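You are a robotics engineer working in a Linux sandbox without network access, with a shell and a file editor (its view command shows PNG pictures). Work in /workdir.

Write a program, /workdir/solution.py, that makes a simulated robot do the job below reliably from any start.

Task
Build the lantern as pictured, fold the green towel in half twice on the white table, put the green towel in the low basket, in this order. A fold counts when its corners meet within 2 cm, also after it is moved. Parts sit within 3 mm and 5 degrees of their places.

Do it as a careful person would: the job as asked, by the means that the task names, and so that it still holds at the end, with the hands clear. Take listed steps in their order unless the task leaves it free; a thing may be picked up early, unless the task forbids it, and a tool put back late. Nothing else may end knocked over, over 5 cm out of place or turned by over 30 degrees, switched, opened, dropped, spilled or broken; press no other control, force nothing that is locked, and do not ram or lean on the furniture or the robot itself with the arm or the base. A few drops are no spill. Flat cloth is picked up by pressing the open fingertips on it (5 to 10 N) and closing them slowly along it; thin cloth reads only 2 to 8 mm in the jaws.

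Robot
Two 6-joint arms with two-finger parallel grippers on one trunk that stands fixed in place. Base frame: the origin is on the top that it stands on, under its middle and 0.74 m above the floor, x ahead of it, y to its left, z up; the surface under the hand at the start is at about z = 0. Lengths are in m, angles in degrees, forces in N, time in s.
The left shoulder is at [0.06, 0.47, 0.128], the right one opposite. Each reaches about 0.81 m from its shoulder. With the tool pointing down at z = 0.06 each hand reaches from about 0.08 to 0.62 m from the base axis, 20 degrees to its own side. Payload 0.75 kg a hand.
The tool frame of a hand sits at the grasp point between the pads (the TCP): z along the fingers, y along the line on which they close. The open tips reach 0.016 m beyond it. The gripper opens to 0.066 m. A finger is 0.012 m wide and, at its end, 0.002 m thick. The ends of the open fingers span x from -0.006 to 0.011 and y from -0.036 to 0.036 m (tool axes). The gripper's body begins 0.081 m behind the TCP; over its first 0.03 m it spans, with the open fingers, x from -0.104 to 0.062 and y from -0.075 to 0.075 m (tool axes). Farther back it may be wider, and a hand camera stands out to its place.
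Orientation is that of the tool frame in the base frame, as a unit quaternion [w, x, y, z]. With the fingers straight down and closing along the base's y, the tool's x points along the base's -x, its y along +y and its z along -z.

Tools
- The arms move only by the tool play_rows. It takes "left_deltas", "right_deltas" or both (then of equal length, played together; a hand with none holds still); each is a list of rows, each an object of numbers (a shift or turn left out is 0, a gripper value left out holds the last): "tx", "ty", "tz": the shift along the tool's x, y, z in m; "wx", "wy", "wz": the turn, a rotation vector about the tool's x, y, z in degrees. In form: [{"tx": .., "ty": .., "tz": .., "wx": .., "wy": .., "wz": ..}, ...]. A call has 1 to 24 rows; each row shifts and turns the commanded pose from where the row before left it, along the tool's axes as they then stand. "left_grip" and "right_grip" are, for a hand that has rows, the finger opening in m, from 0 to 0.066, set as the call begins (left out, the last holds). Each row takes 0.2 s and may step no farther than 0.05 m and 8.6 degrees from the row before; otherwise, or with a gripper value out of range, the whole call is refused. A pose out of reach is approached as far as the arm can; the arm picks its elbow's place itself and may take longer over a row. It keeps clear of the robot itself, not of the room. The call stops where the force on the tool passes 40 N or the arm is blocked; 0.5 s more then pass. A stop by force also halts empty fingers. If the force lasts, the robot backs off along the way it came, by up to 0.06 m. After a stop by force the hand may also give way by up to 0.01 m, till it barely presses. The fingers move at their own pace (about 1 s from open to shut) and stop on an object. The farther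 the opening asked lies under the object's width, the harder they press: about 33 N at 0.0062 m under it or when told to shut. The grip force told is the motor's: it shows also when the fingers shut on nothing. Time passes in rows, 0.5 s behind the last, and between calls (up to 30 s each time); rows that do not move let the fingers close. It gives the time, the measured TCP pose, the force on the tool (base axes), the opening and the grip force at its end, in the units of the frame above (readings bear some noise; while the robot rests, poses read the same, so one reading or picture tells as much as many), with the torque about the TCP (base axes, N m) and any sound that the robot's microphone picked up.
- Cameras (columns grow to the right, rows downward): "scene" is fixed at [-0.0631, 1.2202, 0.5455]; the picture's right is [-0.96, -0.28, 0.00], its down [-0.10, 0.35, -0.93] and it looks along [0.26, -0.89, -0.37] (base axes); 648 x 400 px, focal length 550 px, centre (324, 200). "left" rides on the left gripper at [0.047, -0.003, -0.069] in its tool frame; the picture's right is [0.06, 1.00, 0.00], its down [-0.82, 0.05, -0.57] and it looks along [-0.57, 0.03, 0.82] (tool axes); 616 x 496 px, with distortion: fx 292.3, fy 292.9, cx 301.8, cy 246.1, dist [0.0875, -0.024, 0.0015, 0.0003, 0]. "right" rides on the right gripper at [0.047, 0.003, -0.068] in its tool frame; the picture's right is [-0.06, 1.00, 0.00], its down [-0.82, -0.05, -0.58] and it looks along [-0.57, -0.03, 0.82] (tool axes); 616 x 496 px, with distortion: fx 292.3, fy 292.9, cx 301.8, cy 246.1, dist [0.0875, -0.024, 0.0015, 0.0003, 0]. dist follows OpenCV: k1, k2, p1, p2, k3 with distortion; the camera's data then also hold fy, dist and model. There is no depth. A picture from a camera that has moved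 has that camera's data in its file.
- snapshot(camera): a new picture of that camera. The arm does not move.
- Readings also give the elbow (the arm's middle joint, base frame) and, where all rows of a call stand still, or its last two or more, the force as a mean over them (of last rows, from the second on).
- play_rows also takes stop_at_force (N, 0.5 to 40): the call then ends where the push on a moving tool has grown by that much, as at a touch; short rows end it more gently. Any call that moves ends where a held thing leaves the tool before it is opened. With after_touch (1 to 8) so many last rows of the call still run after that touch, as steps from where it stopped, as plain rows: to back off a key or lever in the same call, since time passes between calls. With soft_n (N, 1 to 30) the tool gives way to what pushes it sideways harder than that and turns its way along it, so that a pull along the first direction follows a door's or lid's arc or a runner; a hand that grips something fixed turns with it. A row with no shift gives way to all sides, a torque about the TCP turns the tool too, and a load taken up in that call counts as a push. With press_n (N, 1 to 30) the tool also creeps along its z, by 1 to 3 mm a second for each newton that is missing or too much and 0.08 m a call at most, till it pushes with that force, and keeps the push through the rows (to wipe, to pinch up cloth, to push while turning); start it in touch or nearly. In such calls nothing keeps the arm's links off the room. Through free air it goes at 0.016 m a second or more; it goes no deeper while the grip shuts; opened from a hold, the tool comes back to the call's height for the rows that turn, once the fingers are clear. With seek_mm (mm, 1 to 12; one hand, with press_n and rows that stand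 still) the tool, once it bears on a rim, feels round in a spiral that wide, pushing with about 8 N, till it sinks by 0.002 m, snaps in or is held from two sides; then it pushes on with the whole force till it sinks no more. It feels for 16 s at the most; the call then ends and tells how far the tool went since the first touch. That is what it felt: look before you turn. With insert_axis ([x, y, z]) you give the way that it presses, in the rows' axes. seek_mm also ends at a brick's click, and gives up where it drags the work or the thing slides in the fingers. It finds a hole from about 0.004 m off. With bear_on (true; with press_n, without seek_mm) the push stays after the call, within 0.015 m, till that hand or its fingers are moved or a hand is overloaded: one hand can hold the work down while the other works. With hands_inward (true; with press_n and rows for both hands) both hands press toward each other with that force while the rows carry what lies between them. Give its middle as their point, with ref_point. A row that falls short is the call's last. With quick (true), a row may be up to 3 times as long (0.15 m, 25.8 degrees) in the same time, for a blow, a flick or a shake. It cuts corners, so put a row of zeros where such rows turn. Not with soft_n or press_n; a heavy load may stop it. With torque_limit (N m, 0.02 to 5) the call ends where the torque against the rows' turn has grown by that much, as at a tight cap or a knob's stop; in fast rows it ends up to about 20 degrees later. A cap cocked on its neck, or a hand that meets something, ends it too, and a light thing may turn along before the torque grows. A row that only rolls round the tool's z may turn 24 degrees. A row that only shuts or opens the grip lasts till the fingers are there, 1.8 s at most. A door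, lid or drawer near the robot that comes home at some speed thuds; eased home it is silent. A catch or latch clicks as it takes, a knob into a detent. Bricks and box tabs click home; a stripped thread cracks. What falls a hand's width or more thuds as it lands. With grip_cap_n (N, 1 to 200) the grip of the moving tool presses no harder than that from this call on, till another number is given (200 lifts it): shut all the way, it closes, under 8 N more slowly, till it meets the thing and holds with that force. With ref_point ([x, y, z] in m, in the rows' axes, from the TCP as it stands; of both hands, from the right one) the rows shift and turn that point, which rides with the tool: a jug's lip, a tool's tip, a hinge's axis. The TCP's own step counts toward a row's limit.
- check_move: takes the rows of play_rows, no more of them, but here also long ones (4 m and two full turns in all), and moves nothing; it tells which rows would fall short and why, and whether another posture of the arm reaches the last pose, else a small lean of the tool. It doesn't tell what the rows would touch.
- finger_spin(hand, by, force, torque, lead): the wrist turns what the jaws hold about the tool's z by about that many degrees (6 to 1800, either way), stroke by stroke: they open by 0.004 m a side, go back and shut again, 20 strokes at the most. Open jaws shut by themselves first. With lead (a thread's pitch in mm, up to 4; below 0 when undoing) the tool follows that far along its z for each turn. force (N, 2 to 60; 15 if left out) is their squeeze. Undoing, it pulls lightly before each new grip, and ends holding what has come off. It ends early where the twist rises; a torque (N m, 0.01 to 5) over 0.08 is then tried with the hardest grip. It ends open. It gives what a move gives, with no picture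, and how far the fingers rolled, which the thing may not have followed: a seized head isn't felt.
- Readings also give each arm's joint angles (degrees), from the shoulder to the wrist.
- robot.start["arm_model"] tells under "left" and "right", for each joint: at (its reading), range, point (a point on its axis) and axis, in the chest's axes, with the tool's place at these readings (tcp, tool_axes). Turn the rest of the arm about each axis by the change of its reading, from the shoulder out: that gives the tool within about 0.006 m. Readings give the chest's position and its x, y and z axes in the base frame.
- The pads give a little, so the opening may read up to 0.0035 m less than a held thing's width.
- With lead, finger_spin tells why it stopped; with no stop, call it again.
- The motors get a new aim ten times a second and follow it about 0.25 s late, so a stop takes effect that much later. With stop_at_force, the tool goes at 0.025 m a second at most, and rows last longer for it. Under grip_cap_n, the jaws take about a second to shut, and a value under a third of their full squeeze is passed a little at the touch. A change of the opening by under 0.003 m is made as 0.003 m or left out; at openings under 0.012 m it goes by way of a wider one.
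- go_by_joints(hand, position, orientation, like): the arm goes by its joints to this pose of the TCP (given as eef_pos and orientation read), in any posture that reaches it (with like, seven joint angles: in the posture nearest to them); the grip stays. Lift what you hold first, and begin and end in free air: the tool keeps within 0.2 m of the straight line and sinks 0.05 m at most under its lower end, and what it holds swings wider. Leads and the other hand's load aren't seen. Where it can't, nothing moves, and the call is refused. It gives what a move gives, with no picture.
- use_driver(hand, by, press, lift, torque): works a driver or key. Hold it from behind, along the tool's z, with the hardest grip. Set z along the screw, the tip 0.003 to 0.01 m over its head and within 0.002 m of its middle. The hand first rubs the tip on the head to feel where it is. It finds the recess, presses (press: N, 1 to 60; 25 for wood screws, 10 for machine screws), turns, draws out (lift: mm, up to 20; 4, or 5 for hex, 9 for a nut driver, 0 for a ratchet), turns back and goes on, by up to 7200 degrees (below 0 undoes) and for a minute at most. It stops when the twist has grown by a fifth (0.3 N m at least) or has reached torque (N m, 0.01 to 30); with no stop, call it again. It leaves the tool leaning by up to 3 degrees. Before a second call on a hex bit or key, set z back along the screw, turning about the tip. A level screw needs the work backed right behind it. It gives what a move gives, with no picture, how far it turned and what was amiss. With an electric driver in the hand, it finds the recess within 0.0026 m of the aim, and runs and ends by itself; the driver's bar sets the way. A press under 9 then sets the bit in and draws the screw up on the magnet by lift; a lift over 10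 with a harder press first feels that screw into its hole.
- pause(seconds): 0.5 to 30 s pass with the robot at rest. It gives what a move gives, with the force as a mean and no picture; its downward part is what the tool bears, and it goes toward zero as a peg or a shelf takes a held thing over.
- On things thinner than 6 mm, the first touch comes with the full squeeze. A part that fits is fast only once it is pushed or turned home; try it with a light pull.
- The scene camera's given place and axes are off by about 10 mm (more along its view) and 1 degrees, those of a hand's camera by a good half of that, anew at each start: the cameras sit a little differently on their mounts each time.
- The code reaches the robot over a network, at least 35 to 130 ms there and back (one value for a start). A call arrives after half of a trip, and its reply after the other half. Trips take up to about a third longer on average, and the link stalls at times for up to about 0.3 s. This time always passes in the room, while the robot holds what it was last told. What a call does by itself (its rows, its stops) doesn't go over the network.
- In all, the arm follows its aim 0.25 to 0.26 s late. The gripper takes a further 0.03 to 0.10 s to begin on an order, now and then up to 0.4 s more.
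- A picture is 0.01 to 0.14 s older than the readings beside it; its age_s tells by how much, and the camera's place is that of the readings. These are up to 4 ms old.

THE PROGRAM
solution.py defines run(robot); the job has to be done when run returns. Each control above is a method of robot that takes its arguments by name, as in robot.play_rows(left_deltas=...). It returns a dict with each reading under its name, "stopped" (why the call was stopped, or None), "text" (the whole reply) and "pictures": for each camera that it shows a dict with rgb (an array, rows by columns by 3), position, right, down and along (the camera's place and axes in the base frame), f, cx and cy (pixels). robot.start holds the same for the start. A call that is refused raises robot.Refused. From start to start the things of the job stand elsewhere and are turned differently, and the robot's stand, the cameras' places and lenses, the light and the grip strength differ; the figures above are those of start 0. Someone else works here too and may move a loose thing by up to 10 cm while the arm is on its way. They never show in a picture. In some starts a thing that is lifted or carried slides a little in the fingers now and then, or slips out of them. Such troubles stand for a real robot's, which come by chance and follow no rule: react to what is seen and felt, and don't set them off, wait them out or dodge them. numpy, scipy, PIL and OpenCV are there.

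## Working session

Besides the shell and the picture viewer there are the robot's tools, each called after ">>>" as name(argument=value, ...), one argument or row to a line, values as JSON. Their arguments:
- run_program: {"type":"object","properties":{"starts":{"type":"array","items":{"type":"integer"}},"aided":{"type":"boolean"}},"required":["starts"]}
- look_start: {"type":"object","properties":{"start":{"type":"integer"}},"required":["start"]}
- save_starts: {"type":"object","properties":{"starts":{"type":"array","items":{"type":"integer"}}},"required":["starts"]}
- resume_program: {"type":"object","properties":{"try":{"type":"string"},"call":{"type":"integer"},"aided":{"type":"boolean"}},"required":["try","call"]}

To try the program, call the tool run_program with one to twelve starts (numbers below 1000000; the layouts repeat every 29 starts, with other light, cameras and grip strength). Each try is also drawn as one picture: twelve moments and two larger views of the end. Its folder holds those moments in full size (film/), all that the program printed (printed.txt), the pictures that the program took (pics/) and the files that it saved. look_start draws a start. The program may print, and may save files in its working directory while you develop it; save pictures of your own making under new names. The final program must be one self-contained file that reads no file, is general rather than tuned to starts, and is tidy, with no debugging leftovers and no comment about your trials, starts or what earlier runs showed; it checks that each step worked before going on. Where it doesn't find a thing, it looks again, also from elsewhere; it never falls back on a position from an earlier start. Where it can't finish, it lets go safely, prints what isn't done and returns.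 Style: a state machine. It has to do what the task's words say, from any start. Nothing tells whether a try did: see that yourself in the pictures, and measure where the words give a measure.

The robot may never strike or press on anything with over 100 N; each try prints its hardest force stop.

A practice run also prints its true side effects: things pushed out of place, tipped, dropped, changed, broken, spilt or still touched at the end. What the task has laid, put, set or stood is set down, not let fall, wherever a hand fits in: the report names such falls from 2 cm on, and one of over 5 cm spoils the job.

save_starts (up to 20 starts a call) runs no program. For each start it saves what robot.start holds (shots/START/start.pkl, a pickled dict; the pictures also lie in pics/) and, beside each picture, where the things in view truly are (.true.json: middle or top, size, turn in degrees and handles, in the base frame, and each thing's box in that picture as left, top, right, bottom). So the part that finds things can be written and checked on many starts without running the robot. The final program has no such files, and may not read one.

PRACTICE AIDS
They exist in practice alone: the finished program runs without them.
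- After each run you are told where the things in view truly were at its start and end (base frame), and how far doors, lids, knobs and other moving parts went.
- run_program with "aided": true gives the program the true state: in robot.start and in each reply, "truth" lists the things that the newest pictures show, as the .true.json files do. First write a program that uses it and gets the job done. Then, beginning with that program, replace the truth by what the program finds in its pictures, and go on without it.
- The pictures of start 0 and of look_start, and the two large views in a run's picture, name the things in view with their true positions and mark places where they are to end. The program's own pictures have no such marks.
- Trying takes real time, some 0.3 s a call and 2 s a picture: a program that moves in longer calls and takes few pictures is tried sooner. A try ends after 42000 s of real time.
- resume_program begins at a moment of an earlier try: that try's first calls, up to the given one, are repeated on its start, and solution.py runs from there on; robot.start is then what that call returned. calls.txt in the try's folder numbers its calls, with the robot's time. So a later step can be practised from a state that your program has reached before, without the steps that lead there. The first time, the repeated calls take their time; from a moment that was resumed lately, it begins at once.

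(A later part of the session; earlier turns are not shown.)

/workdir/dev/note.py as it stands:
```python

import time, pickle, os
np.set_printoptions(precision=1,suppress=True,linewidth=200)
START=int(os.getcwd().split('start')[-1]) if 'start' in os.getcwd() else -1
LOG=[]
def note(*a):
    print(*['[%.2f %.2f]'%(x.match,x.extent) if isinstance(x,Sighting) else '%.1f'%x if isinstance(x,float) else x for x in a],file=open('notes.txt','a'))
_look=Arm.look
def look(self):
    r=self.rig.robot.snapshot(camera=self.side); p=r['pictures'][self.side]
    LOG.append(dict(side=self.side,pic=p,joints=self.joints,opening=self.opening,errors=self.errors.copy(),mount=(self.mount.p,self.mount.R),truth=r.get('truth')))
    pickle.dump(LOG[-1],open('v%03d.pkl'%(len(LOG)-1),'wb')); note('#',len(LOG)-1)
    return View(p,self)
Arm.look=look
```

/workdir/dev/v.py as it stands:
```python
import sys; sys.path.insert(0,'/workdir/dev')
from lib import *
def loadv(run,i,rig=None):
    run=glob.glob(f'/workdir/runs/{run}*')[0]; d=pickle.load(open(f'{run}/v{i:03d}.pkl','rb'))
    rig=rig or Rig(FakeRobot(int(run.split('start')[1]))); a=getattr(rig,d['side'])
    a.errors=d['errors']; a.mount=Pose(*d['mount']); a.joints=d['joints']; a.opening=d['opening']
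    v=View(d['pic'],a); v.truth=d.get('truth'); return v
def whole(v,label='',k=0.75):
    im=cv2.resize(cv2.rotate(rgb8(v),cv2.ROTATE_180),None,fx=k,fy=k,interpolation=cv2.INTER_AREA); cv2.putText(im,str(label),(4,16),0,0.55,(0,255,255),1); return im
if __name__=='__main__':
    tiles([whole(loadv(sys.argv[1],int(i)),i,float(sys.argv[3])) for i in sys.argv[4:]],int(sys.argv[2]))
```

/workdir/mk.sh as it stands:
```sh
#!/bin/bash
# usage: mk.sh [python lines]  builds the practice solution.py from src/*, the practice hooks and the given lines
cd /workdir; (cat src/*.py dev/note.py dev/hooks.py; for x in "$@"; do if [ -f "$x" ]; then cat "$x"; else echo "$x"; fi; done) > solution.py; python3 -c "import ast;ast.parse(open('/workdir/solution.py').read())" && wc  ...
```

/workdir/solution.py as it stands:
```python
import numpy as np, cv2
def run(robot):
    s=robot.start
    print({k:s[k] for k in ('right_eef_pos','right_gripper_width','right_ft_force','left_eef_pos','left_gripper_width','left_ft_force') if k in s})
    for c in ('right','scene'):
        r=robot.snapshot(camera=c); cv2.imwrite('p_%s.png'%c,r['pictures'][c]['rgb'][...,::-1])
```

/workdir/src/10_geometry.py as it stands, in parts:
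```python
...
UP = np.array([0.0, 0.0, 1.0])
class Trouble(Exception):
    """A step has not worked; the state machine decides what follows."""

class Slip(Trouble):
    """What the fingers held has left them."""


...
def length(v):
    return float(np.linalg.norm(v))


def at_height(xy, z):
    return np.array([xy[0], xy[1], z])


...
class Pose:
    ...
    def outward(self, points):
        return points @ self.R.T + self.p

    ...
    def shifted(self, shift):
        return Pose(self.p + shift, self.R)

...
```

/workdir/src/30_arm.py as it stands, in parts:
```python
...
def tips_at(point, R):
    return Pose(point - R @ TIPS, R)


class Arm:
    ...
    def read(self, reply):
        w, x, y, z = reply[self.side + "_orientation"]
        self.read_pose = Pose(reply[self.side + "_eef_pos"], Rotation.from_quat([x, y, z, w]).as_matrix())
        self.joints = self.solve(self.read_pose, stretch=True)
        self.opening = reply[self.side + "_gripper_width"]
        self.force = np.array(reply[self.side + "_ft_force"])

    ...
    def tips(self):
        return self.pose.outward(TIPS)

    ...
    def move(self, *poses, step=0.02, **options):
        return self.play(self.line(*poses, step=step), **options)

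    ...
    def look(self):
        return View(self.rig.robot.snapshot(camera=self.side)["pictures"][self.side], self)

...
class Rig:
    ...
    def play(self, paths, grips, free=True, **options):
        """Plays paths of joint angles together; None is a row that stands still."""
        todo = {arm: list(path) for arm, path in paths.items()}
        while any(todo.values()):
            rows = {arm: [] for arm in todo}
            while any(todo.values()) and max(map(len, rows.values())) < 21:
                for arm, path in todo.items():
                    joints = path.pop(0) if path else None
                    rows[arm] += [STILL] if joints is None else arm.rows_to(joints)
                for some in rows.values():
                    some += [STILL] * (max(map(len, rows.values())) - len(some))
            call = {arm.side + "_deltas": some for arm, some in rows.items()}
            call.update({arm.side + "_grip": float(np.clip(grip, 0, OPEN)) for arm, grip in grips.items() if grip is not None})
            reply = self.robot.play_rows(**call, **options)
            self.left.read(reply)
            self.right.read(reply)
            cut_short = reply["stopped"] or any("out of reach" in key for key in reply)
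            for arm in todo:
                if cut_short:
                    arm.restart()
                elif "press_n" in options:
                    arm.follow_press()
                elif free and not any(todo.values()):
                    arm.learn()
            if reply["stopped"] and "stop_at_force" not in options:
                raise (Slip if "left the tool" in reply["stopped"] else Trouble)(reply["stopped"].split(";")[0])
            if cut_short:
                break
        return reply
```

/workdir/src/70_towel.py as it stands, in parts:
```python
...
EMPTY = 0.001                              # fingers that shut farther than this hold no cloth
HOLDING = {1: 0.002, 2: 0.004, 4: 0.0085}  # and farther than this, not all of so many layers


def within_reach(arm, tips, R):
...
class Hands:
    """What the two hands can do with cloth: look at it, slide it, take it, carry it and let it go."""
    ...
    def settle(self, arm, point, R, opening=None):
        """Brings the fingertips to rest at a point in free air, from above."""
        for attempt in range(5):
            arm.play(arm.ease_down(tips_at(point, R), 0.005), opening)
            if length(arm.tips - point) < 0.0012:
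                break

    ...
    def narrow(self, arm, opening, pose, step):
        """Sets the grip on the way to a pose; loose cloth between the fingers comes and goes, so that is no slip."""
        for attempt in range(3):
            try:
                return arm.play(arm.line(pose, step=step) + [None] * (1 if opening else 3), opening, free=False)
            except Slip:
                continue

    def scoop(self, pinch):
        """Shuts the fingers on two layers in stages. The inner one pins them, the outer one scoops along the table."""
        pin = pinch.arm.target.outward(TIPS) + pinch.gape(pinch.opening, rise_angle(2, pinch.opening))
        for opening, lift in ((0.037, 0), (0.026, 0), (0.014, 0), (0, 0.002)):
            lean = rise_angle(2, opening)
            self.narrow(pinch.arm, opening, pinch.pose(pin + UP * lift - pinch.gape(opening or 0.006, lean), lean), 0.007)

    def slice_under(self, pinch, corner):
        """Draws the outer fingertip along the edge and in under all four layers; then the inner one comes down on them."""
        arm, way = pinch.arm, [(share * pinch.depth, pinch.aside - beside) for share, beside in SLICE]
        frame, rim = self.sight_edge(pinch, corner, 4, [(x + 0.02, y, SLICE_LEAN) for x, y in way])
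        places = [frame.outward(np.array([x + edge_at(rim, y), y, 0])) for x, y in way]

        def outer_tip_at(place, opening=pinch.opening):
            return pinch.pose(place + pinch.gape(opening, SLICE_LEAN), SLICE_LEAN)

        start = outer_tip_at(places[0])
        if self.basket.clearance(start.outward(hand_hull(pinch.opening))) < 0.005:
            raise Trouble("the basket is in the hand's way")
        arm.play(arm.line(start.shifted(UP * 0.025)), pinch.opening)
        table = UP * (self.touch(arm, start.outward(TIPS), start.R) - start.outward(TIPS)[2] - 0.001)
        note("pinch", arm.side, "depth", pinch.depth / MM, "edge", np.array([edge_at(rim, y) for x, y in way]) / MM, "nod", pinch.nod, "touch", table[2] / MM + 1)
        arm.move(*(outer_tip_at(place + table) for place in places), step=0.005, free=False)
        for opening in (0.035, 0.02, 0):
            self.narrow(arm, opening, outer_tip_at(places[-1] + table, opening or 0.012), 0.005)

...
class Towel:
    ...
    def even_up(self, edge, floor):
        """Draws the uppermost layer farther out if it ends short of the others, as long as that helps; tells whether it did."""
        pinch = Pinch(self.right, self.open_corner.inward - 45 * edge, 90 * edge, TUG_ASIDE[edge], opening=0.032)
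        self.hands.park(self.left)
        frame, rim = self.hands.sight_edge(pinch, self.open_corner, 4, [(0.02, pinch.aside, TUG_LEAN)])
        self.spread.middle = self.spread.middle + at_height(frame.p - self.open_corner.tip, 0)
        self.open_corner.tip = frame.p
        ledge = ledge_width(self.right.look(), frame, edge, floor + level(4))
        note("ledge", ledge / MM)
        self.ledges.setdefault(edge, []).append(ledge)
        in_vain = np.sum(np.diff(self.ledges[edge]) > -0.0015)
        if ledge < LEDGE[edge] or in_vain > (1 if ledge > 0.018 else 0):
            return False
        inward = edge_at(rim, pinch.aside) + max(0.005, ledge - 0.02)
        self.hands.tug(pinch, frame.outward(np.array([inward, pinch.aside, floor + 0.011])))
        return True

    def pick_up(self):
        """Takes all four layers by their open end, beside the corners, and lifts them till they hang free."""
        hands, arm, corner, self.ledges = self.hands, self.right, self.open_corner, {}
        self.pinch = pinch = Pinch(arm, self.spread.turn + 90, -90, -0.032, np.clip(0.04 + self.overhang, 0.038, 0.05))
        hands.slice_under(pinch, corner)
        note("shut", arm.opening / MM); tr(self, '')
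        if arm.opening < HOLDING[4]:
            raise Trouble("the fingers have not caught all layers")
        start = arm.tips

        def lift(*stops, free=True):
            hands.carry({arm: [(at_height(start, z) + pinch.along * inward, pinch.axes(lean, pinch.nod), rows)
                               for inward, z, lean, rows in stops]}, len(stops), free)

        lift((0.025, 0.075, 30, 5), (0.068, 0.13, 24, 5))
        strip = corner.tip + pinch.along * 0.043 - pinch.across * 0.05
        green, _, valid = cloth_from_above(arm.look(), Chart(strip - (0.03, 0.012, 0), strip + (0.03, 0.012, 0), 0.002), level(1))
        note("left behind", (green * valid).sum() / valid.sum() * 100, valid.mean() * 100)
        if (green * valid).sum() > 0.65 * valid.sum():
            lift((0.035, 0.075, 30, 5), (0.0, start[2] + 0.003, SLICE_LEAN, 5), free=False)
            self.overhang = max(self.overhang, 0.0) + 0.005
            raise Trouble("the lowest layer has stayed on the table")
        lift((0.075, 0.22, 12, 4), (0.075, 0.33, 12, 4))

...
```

>>> resume_program(
  try="187_start366",
  call=471,
)

```text
start 366: the program ran to its end; ended at 808 s after 2 calls; force stops 2, the hardest at 50 N; side effects: none; picture: runs/194_start366/film.png
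truly, at the start (base frame, m): lantern foot middle [0.22, 0.243, 0.015], turned 10.0 degrees; lantern cup middle [0.56, 0.276, 0.007], turned 143.0 degrees; lantern tealight middle [0.473, 0.512, 0.009], turned -40.0 degrees; lantern glass middle [0.501, 0.367, 0.035], turned 1.0 degrees; lantern band middle [0.318, 0.545, 0.008], turned 138.0 degrees; lantern crown middle [0.392, 0.353, 0.013], turned -160.0 degrees; green towel middle [0.371, -0.012, 0.004], its own corners [[0.237, -0.246, 0.003], [0.378, -0.121, 0.008], [0.489, 0.23, 0.003], [0.402, 0.047, 0.008]], 81% lying open; white table top [0.35, 0.0, 0.0], turned -90.0 degrees; low basket top [0.39, -0.364, 0.004], turned -91.0 degrees; parts bin middle [0.395, -0.56, 0.063], turned -90.0 degrees; low basket middle [0.39, -0.364, 0.034], turned -91.0 degrees; parts bin middle [0.65, -0.56, 0.063], turned -90.0 degrees; lid middle [0.7, -0.35, 0.249], turned -90.0 degrees; fabric softener middle [0.7, -0.35, 0.132], turned -90.0 degrees; laundry powder box middle [0.7, 0.35, 0.118], turned -90.0 degrees; parts bin middle [0.65, 0.56, 0.063], turned -90.0 degrees
truly, at the end (base frame, m): lantern foot middle [0.389, 0.46, 0.015], turned 61.0 degrees; lantern glass middle [0.39, 0.461, 0.059], turned 89.0 degrees; lantern band middle [0.39, 0.461, 0.032], turned 136.0 degrees; lantern crown middle [0.39, 0.461, 0.1], turned -120.0 degrees; green towel middle [0.26, 0.083, 0.013], its own corners [[0.192, -0.019, 0.003], [0.195, -0.027, 0.007], [0.2, -0.038, 0.014], [0.191, -0.023, 0.022]], 27% lying open; white table top [0.35, 0.0, 0.0], turned -90.0 degrees; low basket middle [0.39, -0.364, 0.034], turned -91.0 degrees; leaflet middle [0.662, 0.006, 0.133], turned -92.0 degrees
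{'right_eef_pos': [0.2216, -0.03, 0.092], 'right_gripper_width': 0.066, 'right_ft_force': [0.9, 0.3, 3.0], 'left_eef_pos': [0.2241, 0.3563, 0.2188], 'left_gripper_width': 0.0657, 'left_ft_force': [1.6, -2.8, 0.5]}
```

>>> resume_program(
  try="187_start366",
  call=513,
)

```text
start 366: the program ran to its end; ended at 859 s after 2 calls; force stops 0; side effects: none; picture: runs/195_start366/film.png
truly, at the start (base frame, m): lantern foot middle [0.22, 0.243, 0.015], turned 10.0 degrees; lantern cup middle [0.56, 0.276, 0.007], turned 143.0 degrees; lantern tealight middle [0.473, 0.512, 0.009], turned -40.0 degrees; lantern glass middle [0.501, 0.367, 0.035], turned 1.0 degrees; lantern band middle [0.318, 0.545, 0.008], turned 138.0 degrees; lantern crown middle [0.392, 0.353, 0.013], turned -160.0 degrees; green towel middle [0.371, -0.012, 0.004], its own corners [[0.237, -0.246, 0.003], [0.378, -0.121, 0.008], [0.489, 0.23, 0.003], [0.402, 0.047, 0.008]], 81% lying open; white table top [0.35, 0.0, 0.0], turned -90.0 degrees; low basket top [0.39, -0.364, 0.004], turned -91.0 degrees; parts bin middle [0.395, -0.56, 0.063], turned -90.0 degrees; low basket middle [0.39, -0.364, 0.034], turned -91.0 degrees; parts bin middle [0.65, -0.56, 0.063], turned -90.0 degrees; lid middle [0.7, -0.35, 0.249], turned -90.0 degrees; fabric softener middle [0.7, -0.35, 0.132], turned -90.0 degrees; laundry powder box middle [0.7, 0.35, 0.118], turned -90.0 degrees; parts bin middle [0.65, 0.56, 0.063], turned -90.0 degrees
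truly, at the end (base frame, m): lantern foot middle [0.389, 0.46, 0.015], turned 61.0 degrees; lantern glass middle [0.39, 0.461, 0.059], turned 89.0 degrees; lantern band middle [0.39, 0.461, 0.032], turned 136.0 degrees; lantern crown middle [0.39, 0.461, 0.1], turned -120.0 degrees; green towel middle [0.258, 0.055, 0.012], its own corners [[0.198, -0.049, 0.003], [0.198, -0.055, 0.008], [0.204, -0.071, 0.007], [0.194, -0.058, 0.023]], 27% lying open; white table top [0.35, 0.0, 0.0], turned -90.0 degrees; low basket middle [0.39, -0.364, 0.034], turned -91.0 degrees; leaflet middle [0.662, 0.006, 0.133], turned -92.0 degrees
{'right_eef_pos': [0.2271, -0.0625, 0.0948], 'right_gripper_width': 0.066, 'right_ft_force': [3.8, 6.6, -0.3], 'left_eef_pos': [0.2229, 0.3573, 0.2185], 'left_gripper_width': 0.0657, 'left_ft_force': [-0.4, -1.1, -0.5]}
```

>>> resume_program(
  try="187_start366",
  call=549,
)

```text
start 366: the program ran to its end; ended at 928 s after 2 calls; force stops 0; side effects: none; picture: runs/196_start366/film.png
truly, at the start (base frame, m): lantern foot middle [0.22, 0.243, 0.015], turned 10.0 degrees; lantern cup middle [0.56, 0.276, 0.007], turned 143.0 degrees; lantern tealight middle [0.473, 0.512, 0.009], turned -40.0 degrees; lantern glass middle [0.501, 0.367, 0.035], turned 1.0 degrees; lantern band middle [0.318, 0.545, 0.008], turned 138.0 degrees; lantern crown middle [0.392, 0.353, 0.013], turned -160.0 degrees; green towel middle [0.371, -0.012, 0.004], its own corners [[0.237, -0.246, 0.003], [0.378, -0.121, 0.008], [0.489, 0.23, 0.003], [0.402, 0.047, 0.008]], 81% lying open; white table top [0.35, 0.0, 0.0], turned -90.0 degrees; low basket top [0.39, -0.364, 0.004], turned -91.0 degrees; parts bin middle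 [0.395, -0.56, 0.063], turned -90.0 degrees; low basket middle [0.39, -0.364, 0.034], turned -91.0 degrees; parts bin middle [0.65, -0.56, 0.063], turned -90.0 degrees; lid middle [0.7, -0.35, 0.249], turned -90.0 degrees; fabric softener middle [0.7, -0.35, 0.132], turned -90.0 degrees; laundry powder box middle [0.7, 0.35, 0.118], turned -90.0 degrees; parts bin middle [0.65, 0.56, 0.063], turned -90.0 degrees
truly, at the end (base frame, m): lantern foot middle [0.389, 0.46, 0.015], turned 61.0 degrees; lantern glass middle [0.39, 0.461, 0.059], turned 89.0 degrees; lantern band middle [0.39, 0.461, 0.032], turned 136.0 degrees; lantern crown middle [0.39, 0.461, 0.1], turned -120.0 degrees; green towel middle [0.379, -0.351, 0.019], its own corners [[0.291, -0.272, 0.011], [0.284, -0.276, 0.01], [0.269, -0.278, 0.01], [0.281, -0.271, 0.034]], 26% lying open; white table top [0.35, 0.0, 0.0], turned -90.0 degrees; low basket middle [0.39, -0.364, 0.034], turned -91.0 degrees; parts bin middle [0.395, -0.56, 0.063], turned -90.0 degrees; fabric softener middle [0.7, -0.35, 0.132], turned -90.0 degrees
{'right_eef_pos': [0.2754, -0.2957, 0.0987], 'right_gripper_width': 0.066, 'right_ft_force': [1.0, -0.1, 3.2], 'left_eef_pos': [0.2228, 0.3574, 0.2187], 'left_gripper_width': 0.0657, 'left_ft_force': [-0.7, -0.9, -0.5]}
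```

```bash
cd /workdir; for r in 175 176 177 186; do python3 dev/tb.py $r | sed 's/[a-z_]* ![^|]*|/!/g' | cut -c1-330; done
```

```text
290 !F2 p11,11,-2 l1,2,-2 M13 |tug L15 F4 p11,11,2 l2,2,-2 M11 | L10 | S0 |pick w9.3 |
      BASKET p12,14,5 l3,5,0 M14 | L11
295 F2 p12,-1,-5 l2,-2,-3 M17 |tug L19 F7 p13,1,0 l4,-4,-5 M15 |tug L14 F4 p11,1,0 l5,-4,-5 M14 | L15 | S0 |pick w9.5 |
      BASKET p4,-12,-18 l4,-6,-11 M26 |tug L28 F9 r19 p4,-11,-15 l5,-7,-11 M24 |tug L20 F9 r19 p4,-12,-13 l5,-8,-11 M23 | L20
299 !!!!!!!!F2 p11,-2,-17 l1,3,-3 M28 |tug L32 F4 p11,-1,-17 l1,1,-7 M29 | L31 | S-2 |pick w9.1 |
      BASKET p12,-2,-22 l0,0,0 M34 |tug L29 F9 r21 p12,-2,-17 l1,0,0 M29 |tug L26 F8 r12 p12,-1,-15 l3,1,0 M27 |tug L20 F12 r18 p16,5,-8 l2,1,0 M24 | L11
311 !!F2 p14,1,-8 l-2,-5,-4 M22 |tug L26 F5 p14,1,-2 l-1,-6,-7 M17 |tug L19 F5 p14,2,-2 l0,-6,-7 M17 | L19 | S0 |pick w10.7 |
      BASKET p8,4,1 l-1,0,-4 M8 | L11
323 !F2 p7,10,-4 l-6,-2,3 M14 |tug L17 F5 p9,12,1 l-6,-3,3 M12 | L10 |SIDE L12 F6 p8,11,-1 l-6,-4,-4 M12 | S-1 |pick w10.7 |
      BASKET p-4,1,-8 l0,3,6 M10 | L13
326 !!!!!!!!!!!F2 p12,7,1 l-2,-3,7 M14 |tug L14 F6 p13,8,8 l-2,-4,8 M13 | L3 |SIDE L12 F3 p13,7,7 l-1,-3,2 M13 | S5 |pick w9.3 |
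      BASKET p1,-4,-12 l-5,-7,-4 M13 |tug L15 F9 r16 p1,-4,-9 l-5,-7,-4 M10 | L11
327 !!F2 p14,4,-1 l5,2,2 M15 |tug L19 F3 p13,4,3 l5,1,2 M13 | L10 | S-4 |pick w9.6 |
      BASKET p10,1,-3 l4,2,-2 M14 |tug L16 F8 r21 p10,2,1 l6,3,-1 M11 | L8
329 !F2 p10,6,-1 l-2,3,3 M12 | L11 | S5 |pick w10.1 |
      BASKET p-1,-2,-13 l0,5,4 M13 |tug L16 F8 r14 p-2,-3,-7 l0,4,5 M8 | L9
331 !!F2 p13,10,1 l-2,0,6 M14 |tug L16 F4 p14,10,6 l-2,-1,7 M14 | L6 |SIDE L13 F5 p14,10,5 l-2,-2,1 M14 | S4 |pick w9.5 |
      BASKET p10,8,0 l-2,-3,0 M10 | L12
332 !!F2 p13,11,6 l-2,-1,2 M13 | L10 | S3 |pick w9.1 |
      BASKET p10,9,2 l-5,-7,-3 M11 | L9
340 F2 p10,14,2 l-2,-1,0 M14 |tug L14 F5 p9,14,8 l-2,-2,-1 M14 | L7 | S0 |pick w10.7 |
      BASKET p11,11,0 l-3,-5,-8 M12 | L13
352 F2 p11,7,-17 l-1,17,11 M30 |tug L32 F4 p11,14,-10 l1,21,12 M25 |tug L21 F3 p11,15,-9 l1,20,11 M25 | L21 |SIDE L19 F4 p11,16,-10 l0,18,10 M27 | S19 |pick w10.6 |
      BASKET p8,4,-15 l1,19,8 M24 |tug L24 F10 r37 p8,4,-8 l1,19,10 M19 |tug L15 F11 r34 p8,4,-5 l1,19,12 M19 | L9
334 F2 p10,16,0 l-3,-3,3 M17 |tug L19 F5 p10,16,6 l-3,-4,4 M16 | L11 |SIDE L9 F6 p10,16,5 l-1,-5,-3 M16 | S0 |pick w10.5 |
      BASKET p8,8,-6 l-1,-4,-4 M14 |tug L17 F12 r20 p9,9,3 l-2,-5,-3 M10 | L7
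335 !F2 p12,7,-7 l1,-1,-5 M19 |tug L19 F6 p13,11,-2 l2,0,-6 M17 |tug L15 F8 p13,12,5 l4,1,-6 M13 | L7 | S0 |pick w10.5 |
      BASKET p8,1,-6 l2,-3,-11 M19 |tug L15 F5 r22 p7,0,-3 l3,-2,-10 M16 | L14
336 !!pick !the fingers have missed the band
337 F2 p10,9,-2 l-2,-2,-7 M13 | L10 | S0 |pick w9.9 |
      BASKET p6,2,-9 l-3,-5,-11 M17 | L13
338 F2 p9,18,5 l3,9,4 M20 |sl p9,18,5 l3,10,3 M20 | L13 | S1 |pick w9.0 |
      BASKET p7,6,-11 l4,10,-1 M20 |tug L17 F9 r23 p7,6,-7 l4,10,-1 M17 | L12
339 !!!!!!!!!!F2 p14,15,7 l7,13,21 M22 | L5 |SIDE L22 F6 p12,15,5 l10,17,22 M22 | S2 |pick w9.0 |
      BASKET p8,7,-3 l3,4,1 M11 | L12
341 !F2 p11,-2,-4 l1,1,2 M15 |tug L23 F4 p12,-6,-3 l2,-4,-3 M18 | L13 | S0 |pick w9.5 |
      BASKET p7,-2,-8 l-1,-1,-8 M16 |tug L17 F13 r28 p7,0,-3 l0,-2,-8 M12 | L10
342 !F2 p11,8,3 l0,-1,-2 M11 | L8 | S0 |pick w10.1 |
      BASKET p6,-1,-6 l-2,-6,-8 M13 | L13
343 !F2 p13,15,-2 l5,13,25 M25 |!SIDE L29 F6 p13,14,-2 l4,12,15 M18 |SIDE L12 F7 p13,15,-2 l4,9,6 M17 | S0 |pick w14.4 |
      BASKET p8,6,-13 l0,5,5 M21 |tug L21 F13 r8 p9,8,-5 l2,6,6 M14 |tug L14 F9 r5 p9,8,-4 l2,6,7 M13 | L13
344 !!F2 p11,11,-1 l0,3,-1 M12 | L13 | S1 |pick w9.4 |
      BASKET p9,2,-9 l1,0,-4 M18 |tug L18 F7 r26 p8,3,-3 l1,0,-5 M12 | L8
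345 !!F2 p16,4,-1 l8,10,20 M20 |tug L21 F8 p18,5,4 l8,7,19 M19 | L12 |SIDE L18 F7 p18,5,1 l7,6,10 M19 | S4 |sl p17,5,0 l7,6,11 M18 |tug L21 F6 p17,3,0 l8,5,11 M18 | L20 | S-1 |pick w9.0 |
      BASKET p14,-4,-8 l9,4,11 M22 |tug L23 F10 r25 p13,-5,-7 l10,4,11 M20 |tug L19 F10 r8 p12,-6,-7 l12,3,11 M20 | L19 !the basket is in the hand's way
346 !F2 p11,11,8 l3,2,6 M11 | L4 | S3 |pick w9.2 |
      BASKET p6,1,-4 l2,1,-1 M10 | L10
336 !F2 p-47,-24,-25 l3,13,-2 M47 |tug L32 F2 p-47,-26,-20 l2,14,-7 M47 |tug L23 F5 p-48,-27,-19 l1,13,-8 M48 |tug L20 F6 p-48,-28,-19 l-1,11,-10 M48 |tug L19 F7 p-46,-27,-15 l-2,10,-11 M46 | L16 | S0 |pick w14.1 |
      BASKET p-64,-48,-40 l-2,-2,-8 M64 |chec !the right hand cannot reach [0.2 -0.4 0.1]
340 
350 
354 
358 
```

```bash
cd /workdir && grep -n -A3 "^class Slip" src/10_geometry.py && python3 - <<'E'
p='src/10_geometry.py'; s=open(p).read()
i=s.index('class Slip'); j=s.index('\n\n\n',i)
s=s[:j]+'\n\n\nclass Jam(Trouble):\n    """A hand has met too much force."""'+s[j:]
open(p,'w').write(s)
p='src/30_arm.py'; s=open(p).read()
old='''                raise (Slip if "left the tool" in reply["stopped"] else Trouble)(reply["stopped"].split(";")[0])
'''
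new='''                reason = reply["stopped"].split(";")[0]
                raise (Slip if "left the tool" in reason else Jam if "force" in reason else Trouble)(reason)
'''
assert old in s; s=s.replace(old,new); open(p,'w').write(s)
p='src/70_towel.py'; s=open(p).read()
old='''            except Slip:
                continue
'''
new='''            except Slip:
                continue
            except Jam:
                pose = pose.shifted(UP * 0.002)
'''
assert old in s; s=s.replace(old,new)
s=s.replace("((0.037, 0), (0.026, 0), (0.014, 0), (0, 0.002))","((0.037, 0), (0.026, 0), (0.014, 0.0007), (0, 0.002))")
s=s.replace('''        if (green * valid).sum() > 0.65 * valid.sum():
''','''        if (green * valid).sum() > 0.65 * valid.sum() or arm.opening < HANGING:
''')
s=s.replace('"the lowest layer has stayed on the table"','"the lowest layer is not in the hold"')
s=s.replace('''not all of so many layers
''','''not all of so many layers
HANGING = 0.008                            # the same for four layers once they hang in them
''')
open(p,'w').write(s)
E
./mk.sh BAIL=13 MEND=True
```

```text
20:class Slip(Trouble):
21-    """What the fingers held has left them."""
22-
23-
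2366 solution.py
```

>>> run_program(
  starts=[362,366,371],
  aided=true,
)

```text
start 362: the program ran to its end; ended at 740 s after 455 calls; force stops 0; side effects: fresh towel is still touched; picture: runs/197_start362/film.png
truly, at the start (base frame, m): lantern foot middle [0.416, 0.208, 0.015], turned -89.0 degrees; lantern cup middle [0.208, 0.188, 0.007], turned -88.0 degrees; lantern tealight middle [0.214, 0.041, 0.009], turned 145.0 degrees; lantern glass middle [0.154, 0.304, 0.035], turned 5.0 degrees; lantern band middle [0.316, 0.342, 0.008], turned 150.0 degrees; lantern crown middle [0.524, 0.315, 0.013], turned 101.0 degrees; green towel middle [0.388, -0.112, 0.004], its own corners [[0.251, -0.344, 0.003], [0.394, -0.221, 0.008], [0.509, 0.128, 0.003], [0.42, -0.054, 0.008]], 81% lying open; white table top [0.35, -0.1, 0.0], turned -90.0 degrees; low basket top [0.405, -0.469, 0.004], turned -91.0 degrees; leaflet middle [0.654, -0.117, 0.133], turned -86.0 degrees; laundry powder box middle [0.7, 0.25, 0.118], turned -90.0 degrees; low basket middle [0.405, -0.469, 0.034], turned -91.0 degrees
truly, at the end (base frame, m): lantern foot middle [0.4, 0.439, 0.015], turned -62.0 degrees; lantern glass middle [0.401, 0.439, 0.059], turned 52.0 degrees; lantern band middle [0.401, 0.439, 0.032], turned -180.0 degrees; lantern crown middle [0.401, 0.44, 0.1], turned 92.0 degrees; green towel middle [0.324, -0.423, 0.061], its own corners [[0.248, -0.389, 0.007], [0.241, -0.393, 0.011], [0.244, -0.385, 0.019], [0.254, -0.363, 0.249]], 20% lying open; white table top [0.35, -0.1, 0.0], turned -90.0 degrees; low basket middle [0.405, -0.468, 0.034], turned -91.0 degrees; parts bin middle [0.395, -0.66, 0.063], turned -90.0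 degrees; lid middle [0.7, -0.45, 0.249], turned -90.0 degrees; parts bin middle [0.65, 0.46, 0.063], turned -90.0 degrees; fabric softener middle [0.7, -0.45, 0.132], turned -90.0 degrees
truly, parts that move: washing machine start button slides from 0 (shut) to 2 (open) mm: -0 at the start, -0 to -0 on the way, -0 at the end
pick_part: the cup has been moved
Done.

start 366: the program ran to its end; ended at 726 s after 427 calls; force stops 0; side effects: none; picture: runs/197_start366/film.png
truly, at the start (base frame, m): lantern foot middle [0.22, 0.243, 0.015], turned 10.0 degrees; lantern cup middle [0.56, 0.276, 0.007], turned 143.0 degrees; lantern tealight middle [0.473, 0.512, 0.009], turned -40.0 degrees; lantern glass middle [0.501, 0.367, 0.035], turned 1.0 degrees; lantern band middle [0.318, 0.545, 0.008], turned 138.0 degrees; lantern crown middle [0.392, 0.353, 0.013], turned -160.0 degrees; green towel middle [0.371, -0.012, 0.004], its own corners [[0.237, -0.246, 0.003], [0.378, -0.121, 0.008], [0.489, 0.23, 0.003], [0.402, 0.047, 0.008]], 81% lying open; white table top [0.35, 0.0, 0.0], turned -90.0 degrees; low basket top [0.39, -0.364, 0.004], turned -91.0 degrees; parts bin middle [0.395, -0.56, 0.063], turned -90.0 degrees; low basket middle [0.39, -0.364, 0.034], turned -91.0 degrees; parts bin middle [0.65, -0.56, 0.063], turned -90.0 degrees; lid middle [0.7, -0.35, 0.249], turned -90.0 degrees; fabric softener middle [0.7, -0.35, 0.132], turned -90.0 degrees; laundry powder box middle [0.7, 0.35, 0.118], turned -90.0 degrees; parts bin middle [0.65, 0.56, 0.063], turned -90.0 degrees
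truly, at the end (base frame, m): lantern foot middle [0.39, 0.46, 0.015], turned 61.0 degrees; lantern glass middle [0.391, 0.46, 0.059], turned 10.0 degrees; lantern band middle [0.392, 0.46, 0.032], turned 49.0 degrees; lantern crown middle [0.39, 0.46, 0.1], turned -120.0 degrees; green towel middle [0.375, -0.342, 0.017], its own corners [[0.268, -0.274, 0.007], [0.261, -0.276, 0.012], [0.269, -0.273, 0.019], [0.27, -0.271, 0.036]], 26% lying open; white table top [0.35, 0.0, 0.0], turned -90.0 degrees; low basket top [0.39, -0.364, 0.004], turned -91.0 degrees; low basket middle [0.39, -0.364, 0.034], turned -91.0 degrees; parts bin middle [0.395, -0.56, 0.063], turned -90.0 degrees; fabric softener middle [0.7, -0.35, 0.132], turned -90.0 degrees; laundry powder box middle [0.7, 0.35, 0.118], turned -90.0 degrees; parts bin middle [0.65, -0.56, 0.063], turned -90.0 degrees
Done.

start 371: the program ran to its end; ended at 688 s after 409 calls; force stops 0; side effects: none; picture: runs/197_start371/film.png
truly, at the start (base frame, m): lantern foot middle [0.112, 0.094, 0.015], turned -138.0 degrees; lantern cup middle [0.392, 0.319, 0.007], turned 46.0 degrees; lantern tealight middle [0.264, 0.349, 0.009], turned -99.0 degrees; lantern glass middle [0.342, 0.215, 0.035], turned -153.0 degrees; lantern band middle [0.484, 0.29, 0.008], turned -105.0 degrees; lantern crown middle [0.097, 0.332, 0.013], turned 93.0 degrees; green towel middle [0.379, -0.098, 0.004], its own corners [[0.244, -0.331, 0.003], [0.386, -0.207, 0.008], [0.499, 0.143, 0.003], [0.411, -0.039, 0.008]], 81% lying open; white table top [0.35, -0.1, 0.0], turned -90.0 degrees; low basket top [0.374, -0.463, 0.004], turned -92.0 degrees; leaflet middle [0.652, -0.12, 0.133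], turned -86.0 degrees; low basket middle [0.374, -0.463, 0.034], turned -92.0 degrees; laundry powder box middle [0.7, 0.25, 0.118], turned -90.0 degrees
truly, at the end (base frame, m): lantern foot middle [0.333, 0.429, 0.015], turned -47.0 degrees; lantern glass middle [0.334, 0.43, 0.059], turned -114.0 degrees; lantern band middle [0.333, 0.429, 0.032], turned -95.0 degrees; lantern crown middle [0.334, 0.431, 0.1], turned 162.0 degrees; green towel middle [0.38, -0.451, 0.017], its own corners [[0.275, -0.384, 0.007], [0.267, -0.386, 0.012], [0.276, -0.376, 0.02], [0.282, -0.37, 0.022]], 27% lying open; white table top [0.35, -0.1, 0.0], turned -90.0 degrees; low basket top [0.374, -0.463, 0.004], turned -92.0 degrees; low basket middle [0.374, -0.463, 0.034], turned -92.0 degrees; parts bin middle [0.395, -0.66, 0.063], turned -90.0 degrees; lid middle [0.7, -0.45, 0.249], turned -90.0 degrees; parts bin middle [0.65, 0.46, 0.063], turned -90.0 degrees; washing machine start button middle [0.214, 0.745, 0.021], slid to -0.0 (shut 0.0, open 0.002); fabric softener middle [0.7, -0.45, 0.132], turned -90.0 degrees
truly, parts that move: washing machine start button slides from 0 (shut) to 2 (open) mm: -0 at the start, -0 to -0 on the way, -0 at the end
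Done.
```

```bash
cd /workdir && tail -32 runs/197_start362/notes.txt | cut -c1-130; ls runs/197_start362/film
```

```text
lean 30.0 42.0 42.0 42.0 30.0 30.0
room -36.7
carried [2.5 2.9 1.3] 8.5
TRUTH 313,-392,46 309,-392,69 319,-390,73 329,-394,80 | rel -6,-2 -10,-2 10,-4 | out 309,-392,69 295,-522,50 500,-539,22 509,-395,
TRUTH 288,-388,7 280,-390,12 291,-389,19 297,-388,24 | rel -3,1 -11,-1 6,1 | out 280,-390,12 286,-527,34 501,-540,20 509,-395,15 t
== check_basket call 405 real 720
# 100
# 101
inside 325.5 -13.4
== even_in_basket call 409 real 724
# 102
corner [ 278.8 -386. ] 3.2 -83.8 0.98 0.97
# 103
ledge 19.0
tips [ 285.5 -408.     8.5] [0.2 0.4 5.3] room -20.1
TRUTH 272,-389,7 264,-392,12 275,-389,19 280,-389,25 | rel -3,0 -11,-3 5,0 | out 264,-392,12 279,-529,32 494,-531,20 495,-386,16 t
== even_in_basket call 426 real 765
# 104
corner [ 262.8 -388. ] 6.2 -80.8 0.92 0.93
# 105
ledge 18.0
tips [ 269.8 -410.     1. ] [-8.1 -2.6 20.9] room -18.8
STOPPED 445 stopped in row 3 (right hand): the held thing left the tool; the commanded pose is now the measured one
TRUTH 251,-389,7 244,-393,10 254,-388,22 268,-392,73 | rel -3,-1 -10,-5 14,-4 | out 244,-393,10 257,-529,27 470,-525,25 472,-382,1
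== even_in_basket call 448 real 812
# 106
corner [ 241.8 -387. ] 6.2 -80.8 0.88 0.94
# 107
ledge 7.0
TRUTH 251,-389,7 244,-393,10 253,-388,22 299,-392,113 | rel -2,-1 -9,-5 46,-4 | out 244,-393,10 263,-532,7 472,-526,22 474,-382,16
== finish call 452 real 820
== end None call 455 real 840
00_0s.png
01_45s.png
02_99s.png
03_147s.png
04_206s.png
05_322s.png
06_423s.png
07_577s.png
08_615s.png
09_653s.png
10_709s.png
11_740s.png
```

```bash
cd /workdir && python3 dev/v.py 197_start362 3 0.9 102 104 106
```

```text
(no output)
```

View /workdir/out/m.png

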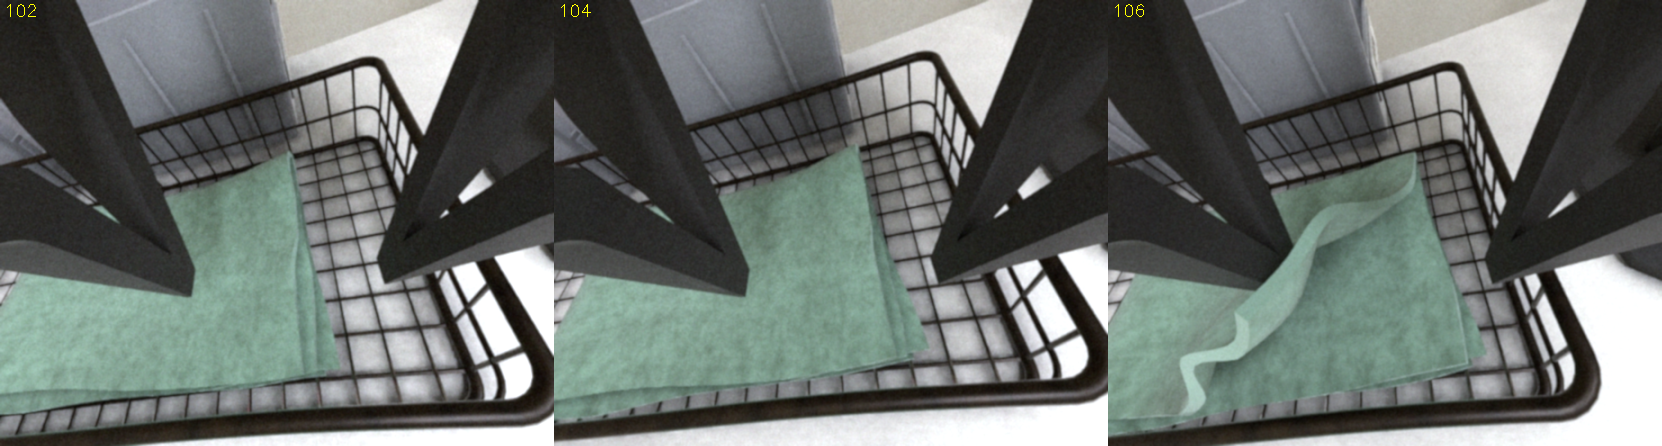

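```bash
cd /workdir && grep -n "FLOOR" src/60_cloth.py | head -3; cat > dev/t_tugs.py <<'E'
import glob,re,sys,numpy as np
rows=[]
for f in sorted(sum([glob.glob('/workdir/runs/%s_*/notes.txt'%a) for a in sys.argv[1:]],[])):
    L=open(f).read().split('\n'); st=''; T=None
    def tr(l): return np.array([[int(x) for x in c.split(',')] for c in l.split('|')[0].split()[1:]])
    for i,l in enumerate(L):
        if l.startswith('=='): st=l.split()[1]
        if l.startswith('ledge'): ledge=float(l.split()[1])
        if l.startswith('TRUTH'): T=tr(l)
        if l.startswith('tips') and T is not None and st!='even_side':
            v=[float(x) for x in re.findall(r'-?\d+\.\d*',l)]; nx=[tr(m) for m in L[i:i+5] if m.startswith('TRUTH')]
            if not nx: continue
            ax=0 if st=='even_in_basket' else 1; p=-(T[:,ax]-T[0,ax]); d=-(nx[0]-T)[:,ax]
            rows.append((st,v[2],'%s z%.1f F%.0f L%d p%s  moved %s'%(f.split('/')[-2].replace('_start',':'),v[2],v[5],ledge,p[1:],d)))
for r in sorted(rows): print(r[0][5:8],r[2])
E
python3 dev/t_tugs.py 155 175 176 197
```

```text
161:    FLOOR = 0.005
end 155:297 z2.0 F10 L19 p[ 8 19 -2]  moved [14 16 16 18]
end 155:298 z2.0 F8 L14 p[ 8 36 23]  moved [2 2 3 6]
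end 155:298 z2.0 F8 L17 p[ 9 35 21]  moved [10  9 11 12]
end 155:298 z2.0 F8 L17 p[10 28 15]  moved [ 8  9  9 15]
end 155:298 z2.0 F8 L18 p[11 26 12]  moved [20 20 20 22]
end 155:298 z2.0 F9 L21 p[10 27 11]  moved [28 29 27 29]
end 176:345 z2.0 F8 L21 p[16  4 -1]  moved [16 18 17 21]
end 155:283 z3.5 F10 L14 p[11 13  2]  moved [ 8  8 10 27]
end 155:286 z3.5 F8 L17 p[11 19  5]  moved [11 14 13 26]
end 155:292 z3.5 F6 L17 p[11 12 -3]  moved [12 11 13 14]
end 155:293 z3.5 F12 L21 p[ 11  10 -10]  moved [ 5 11 14 19]
end 155:298 z3.5 F5 L19 p[10 35 19]  moved [14 13 14 16]
end 155:298 z3.5 F8 L15 p[11 26 14]  moved [15 14 15 16]
end 155:299 z3.5 F10 L20 p[12  3 -4]  moved [18 19 19 20]
end 175:295 z3.5 F7 L19 p[12 -1 -5]  moved [16 17 18 21]
end 175:311 z3.5 F5 L19 p[14  1 -2]  moved [17 17 18 17]
end 176:334 z3.5 F5 L19 p[10 16  0]  moved [10 10 10 16]
end 176:345 z3.5 F6 L21 p[17  5  0]  moved [19 19 17 19]
end 197:371 z3.5 F7 L20 p[11  2 -7]  moved [ 8  8  9 16]
end 155:291 z5.0 F10 L17 p[13 10 -2]  moved [ 8  9  9 15]
end 155:293 z5.0 F6 L15 p[17 19  4]  moved [15 16 16 17]
end 155:294 z5.0 F10 L18 p[12  9 -5]  moved [ 7  8  8 15]
end 155:295 z5.0 F10 L33 p[ 12   9 -16]  moved [ 6  7  7 13]
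end 155:299 z5.0 F6 L18 p[13  4 -2]  moved [16 15 14 18]
end 175:290 z5.0 F4 L15 p[11 11 -2]  moved [11 11 11 15]
end 175:295 z5.0 F4 L14 p[13  1  0]  moved [16 14 16 16]
end 175:311 z5.0 F5 L26 p[14  1 -8]  moved [10 10 10 16]
end 175:323 z5.0 F5 L17 p[ 7 10 -4]  moved [11 13 13 16]
end 175:326 z5.0 F6 L14 p[12  7  1]  moved [ 8  9  9 15]
end 175:340 z5.0 F5 L14 p[10 14  2]  moved [10  9 10 16]
end 176:335 z5.0 F8 L15 p[13 11 -2]  moved [ 7  7  8 14]
end 155:295 z6.5 F5 L18 p[13 10 -9]  moved [ 4  5  5 11]
end 175:299 z6.5 F4 L32 p[ 11  -2 -17]  moved [13 13 14 13]
end 175:331 z6.5 F4 L16 p[13 10  1]  moved [ 7  8  7 12]
end 175:352 z6.5 F4 L32 p[ 11   7 -17]  moved [ 6  6 13 13]
end 176:335 z6.5 F6 L19 p[12  7 -7]  moved [12 13 16 17]
end 176:341 z6.5 F4 L23 p[11 -2 -4]  moved [13 14  9 14]
end 175:327 z11.0 F3 L19 p[14  4 -1]  moved [4 3 4 8]
end 175:352 z14.0 F3 L21 p[ 11  14 -10]  moved [0 0 1 1]
in_ 197:362 z1.0 F21 L18 p[ 8 -3 -8]  moved [21 20 21 12]
in_ 155:297 z7.0 F12 L18 p[  3   6 -12]  moved [ 6  7  8 14]
in_ 176:345 z7.0 F10 L19 p[13 -5 -7]  moved [17 16 16 17]
in_ 176:345 z7.0 F10 L23 p[14 -4 -8]  moved [17 16 16 18]
in_ 155:293 z8.5 F11 L17 p[12 14 -2]  moved [14 14 13 16]
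in_ 155:293 z8.5 F13 L15 p[12 13  0]  moved [15 15 16 16]
in_ 155:299 z8.5 F12 L22 p[15  1 -3]  moved [16 16 15 15]
in_ 175:295 z8.5 F9 L20 p[  4 -11 -15]  moved [15 15 14 17]
in_ 175:295 z8.5 F9 L28 p[  4 -12 -18]  moved [15 15 16 18]
in_ 175:299 z8.5 F12 L20 p[ 12  -1 -15]  moved [13 17 19 20]
in_ 175:326 z8.5 F9 L15 p[  1  -4 -12]  moved [6 6 6 9]
in_ 176:334 z8.5 F12 L17 p[ 8  8 -6]  moved [ 5  6  6 14]
in_ 176:341 z8.5 F13 L17 p[ 7 -2 -8]  moved [ 5  5  7 10]
in_ 176:343 z8.5 F13 L21 p[  8   6 -13]  moved [ 5  6  7 13]
in_ 197:362 z8.5 F5 L19 p[ 8 -3 -9]  moved [16 16 16 17]
in_ 197:366 z8.5 F12 L18 p[  7  -4 -10]  moved [ 5  5  8 13]
in_ 175:299 z10.0 F8 L26 p[ 12  -2 -17]  moved [16 16 17 18]
in_ 175:299 z10.0 F9 L29 p[ 12  -2 -22]  moved [ 7  7  7 12]
in_ 176:338 z10.0 F9 L17 p[  7   6 -11]  moved [ 6  6  6 10]
in_ 176:344 z10.0 F7 L18 p[ 9  2 -9]  moved [ 6  5  7 12]
in_ 155:292 z11.5 F8 L22 p[  8   4 -12]  moved [ 5  5  5 11]
in_ 155:293 z11.5 F6 L21 p[10 14 -4]  moved [13 15 13 15]
in_ 155:295 z11.5 F7 L24 p[14 11 -6]  moved [11 12 11 14]
in_ 175:327 z11.5 F8 L16 p[10  1 -3]  moved [5 5 6 9]
in_ 175:329 z11.5 F8 L16 p[ -1  -2 -13]  moved [ 7  6  6 13]
in_ 175:352 z11.5 F10 L24 p[  8   4 -15]  moved [ 3  3  3 10]
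in_ 175:352 z11.5 F11 L15 p[ 8  4 -8]  moved [3 3 3 6]
in_ 176:335 z11.5 F5 L15 p[ 8  1 -6]  moved [3 2 2 6]
in_ 176:343 z14.5 F9 L14 p[ 9  8 -5]  moved [7 7 7 8]
```

```bash
cd /workdir && cat > dev/p_tug.py <<'E'
def touch(self, arm, point, R, opening=None):
    lag = 0.002 * max(1.0, length((point - arm.shoulder)[:2]) / 0.39) ** 2
    self.settle(arm, point + UP * 0.013, R, opening); out=[]
    for height in point[2] + np.arange(0.003, -0.016, -0.0015):
        arm.move(tips_at(at_height(point, height), R), step=0.003, free=False)
        out.append('%.1f:%.1f/%.0f'%(height/MM,(arm.tips[2]-height)/MM,arm.force[2])); arm.look()
        if arm.tips[2] > height + lag:
            print(*out); return arm.tips[2]
    raise Trouble("the fingers find nothing to rest on")
Hands.touch=touch
_narrow=Hands.narrow
def narrow(self,arm,*a):
    _narrow(self,arm,*a); arm.look()
Hands.narrow=narrow
E
./mk.sh BAIL=13 "UNTIL='finish'" dev/p_tug.py "resume_from({362:('197_start362',426)})"
```

```text
2381 solution.py
```

>>> resume_program(
  try="197_start362",
  call=426,
  aided=true,
)

```text
start 362: the program ran to its end; ended at 731 s after 34 calls; force stops 0; side effects: none; picture: runs/198_start362/film.png
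truly, at the start (base frame, m): lantern foot middle [0.416, 0.208, 0.015], turned -89.0 degrees; lantern cup middle [0.208, 0.188, 0.007], turned -88.0 degrees; lantern tealight middle [0.214, 0.041, 0.009], turned 145.0 degrees; lantern glass middle [0.154, 0.304, 0.035], turned 5.0 degrees; lantern band middle [0.316, 0.342, 0.008], turned 150.0 degrees; lantern crown middle [0.524, 0.315, 0.013], turned 101.0 degrees; green towel middle [0.388, -0.112, 0.004], its own corners [[0.251, -0.344, 0.003], [0.394, -0.221, 0.008], [0.509, 0.128, 0.003], [0.42, -0.054, 0.008]], 81% lying open; white table top [0.35, -0.1, 0.0], turned -90.0 degrees; low basket top [0.405, -0.469, 0.004], turned -91.0 degrees; leaflet middle [0.654, -0.117, 0.133], turned -86.0 degrees; laundry powder box middle [0.7, 0.25, 0.118], turned -90.0 degrees; low basket middle [0.405, -0.469, 0.034], turned -91.0 degrees
truly, at the end (base frame, m): lantern foot middle [0.4, 0.439, 0.015], turned -62.0 degrees; lantern glass middle [0.401, 0.439, 0.059], turned 52.0 degrees; lantern band middle [0.401, 0.439, 0.032], turned -180.0 degrees; lantern crown middle [0.401, 0.44, 0.1], turned 92.0 degrees; green towel middle [0.37, -0.453, 0.016], its own corners [[0.256, -0.39, 0.007], [0.248, -0.393, 0.012], [0.259, -0.39, 0.019], [0.263, -0.388, 0.025]], 27% lying open; white table top [0.35, -0.1, 0.0], turned -90.0 degrees; low basket top [0.405, -0.469, 0.004], turned -91.0 degrees; low basket middle [0.405, -0.469, 0.034], turned -91.0 degrees; parts bin middle [0.395, -0.66, 0.063], turned -90.0 degrees; fabric softener middle [0.7, -0.45, 0.132], turned -90.0 degrees
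23.1:1.2/4 21.6:0.2/3 20.1:1.4/3 18.6:1.0/2 17.1:1.5/4 15.6:1.3/4 14.1:1.2/5 12.6:1.8/5 11.1:1.9/7 9.6:2.9/9
```

```bash
cd /workdir && python3 - <<'E'
p='src/70_towel.py'; s=open(p).read()
def rep(a,b):
    global s
    assert s.count(a)==1,a; s=s.replace(a,b)
rep('''    def touch(self, arm, point, R, opening=None):
        """Lowers the fingertips till they bear on something near this point; gives their height."""''','''    def touch(self, arm, point, R, opening=None, deepest=0.016):
        """Lowers the fingertips till they bear on something at this point or not far below it; gives their height."""''')
rep("np.arange(0.003, -0.016, -0.0015)","np.arange(0.003, -deepest, -0.0015)")
rep('''        self.touch(arm, start.outward(TIPS), start.R)
        note("tips"''','''        self.touch(arm, start.outward(TIPS), start.R, deepest=0.0095)      # any deeper, a fingertip may catch in the cloth
        note("tips"''')
rep("max(0.005, ledge - 0.02)","np.interp(ledge, (0.011, 0.019, 0.04), (0.005, 0.0125, 0.025))")
open(p,'w').write(s)
E
./mk.sh BAIL=13 "UNTIL='finish'" "resume_from({362:('197_start362',426),345:('176_start345',0),295:('175_start295',0)})"; grep "== even" runs/176_start345/notes.txt runs/175_start295/notes.txt runs/175_start311/notes.txt
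```

```text
2367 solution.py
runs/176_start345/notes.txt:== even_end call 414 real 922
runs/176_start345/notes.txt:== even_end call 432 real 968
runs/176_start345/notes.txt:== even_side call 436 real 971
runs/176_start345/notes.txt:== even_side call 454 real 1022
runs/176_start345/notes.txt:== even_end call 481 real 1085
runs/176_start345/notes.txt:== even_end call 498 real 1119
runs/176_start345/notes.txt:== even_side call 502 real 1122
runs/176_start345/notes.txt:== even_in_basket call 541 real 1291
runs/176_start345/notes.txt:== even_in_basket call 559 real 1326
runs/176_start345/notes.txt:== even_in_basket call 577 real 1365
runs/175_start295/notes.txt:== even_end call 331 real 790
runs/175_start295/notes.txt:== even_end call 348 real 845
runs/175_start295/notes.txt:== even_end call 367 real 905
runs/175_start295/notes.txt:== even_side call 371 real 907
runs/175_start295/notes.txt:== even_in_basket call 409 real 1086
runs/175_start295/notes.txt:== even_in_basket call 428 real 1140
runs/175_start295/notes.txt:== even_in_basket call 444 real 1186
runs/175_start311/notes.txt:== even_end call 376 real 803
runs/175_start311/notes.txt:== even_end call 393 real 850
runs/175_start311/notes.txt:== even_end call 409 real 893
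runs/175_start311/notes.txt:== even_side call 413 real 895
runs/175_start311/notes.txt:== even_in_basket call 450 real 1075
```

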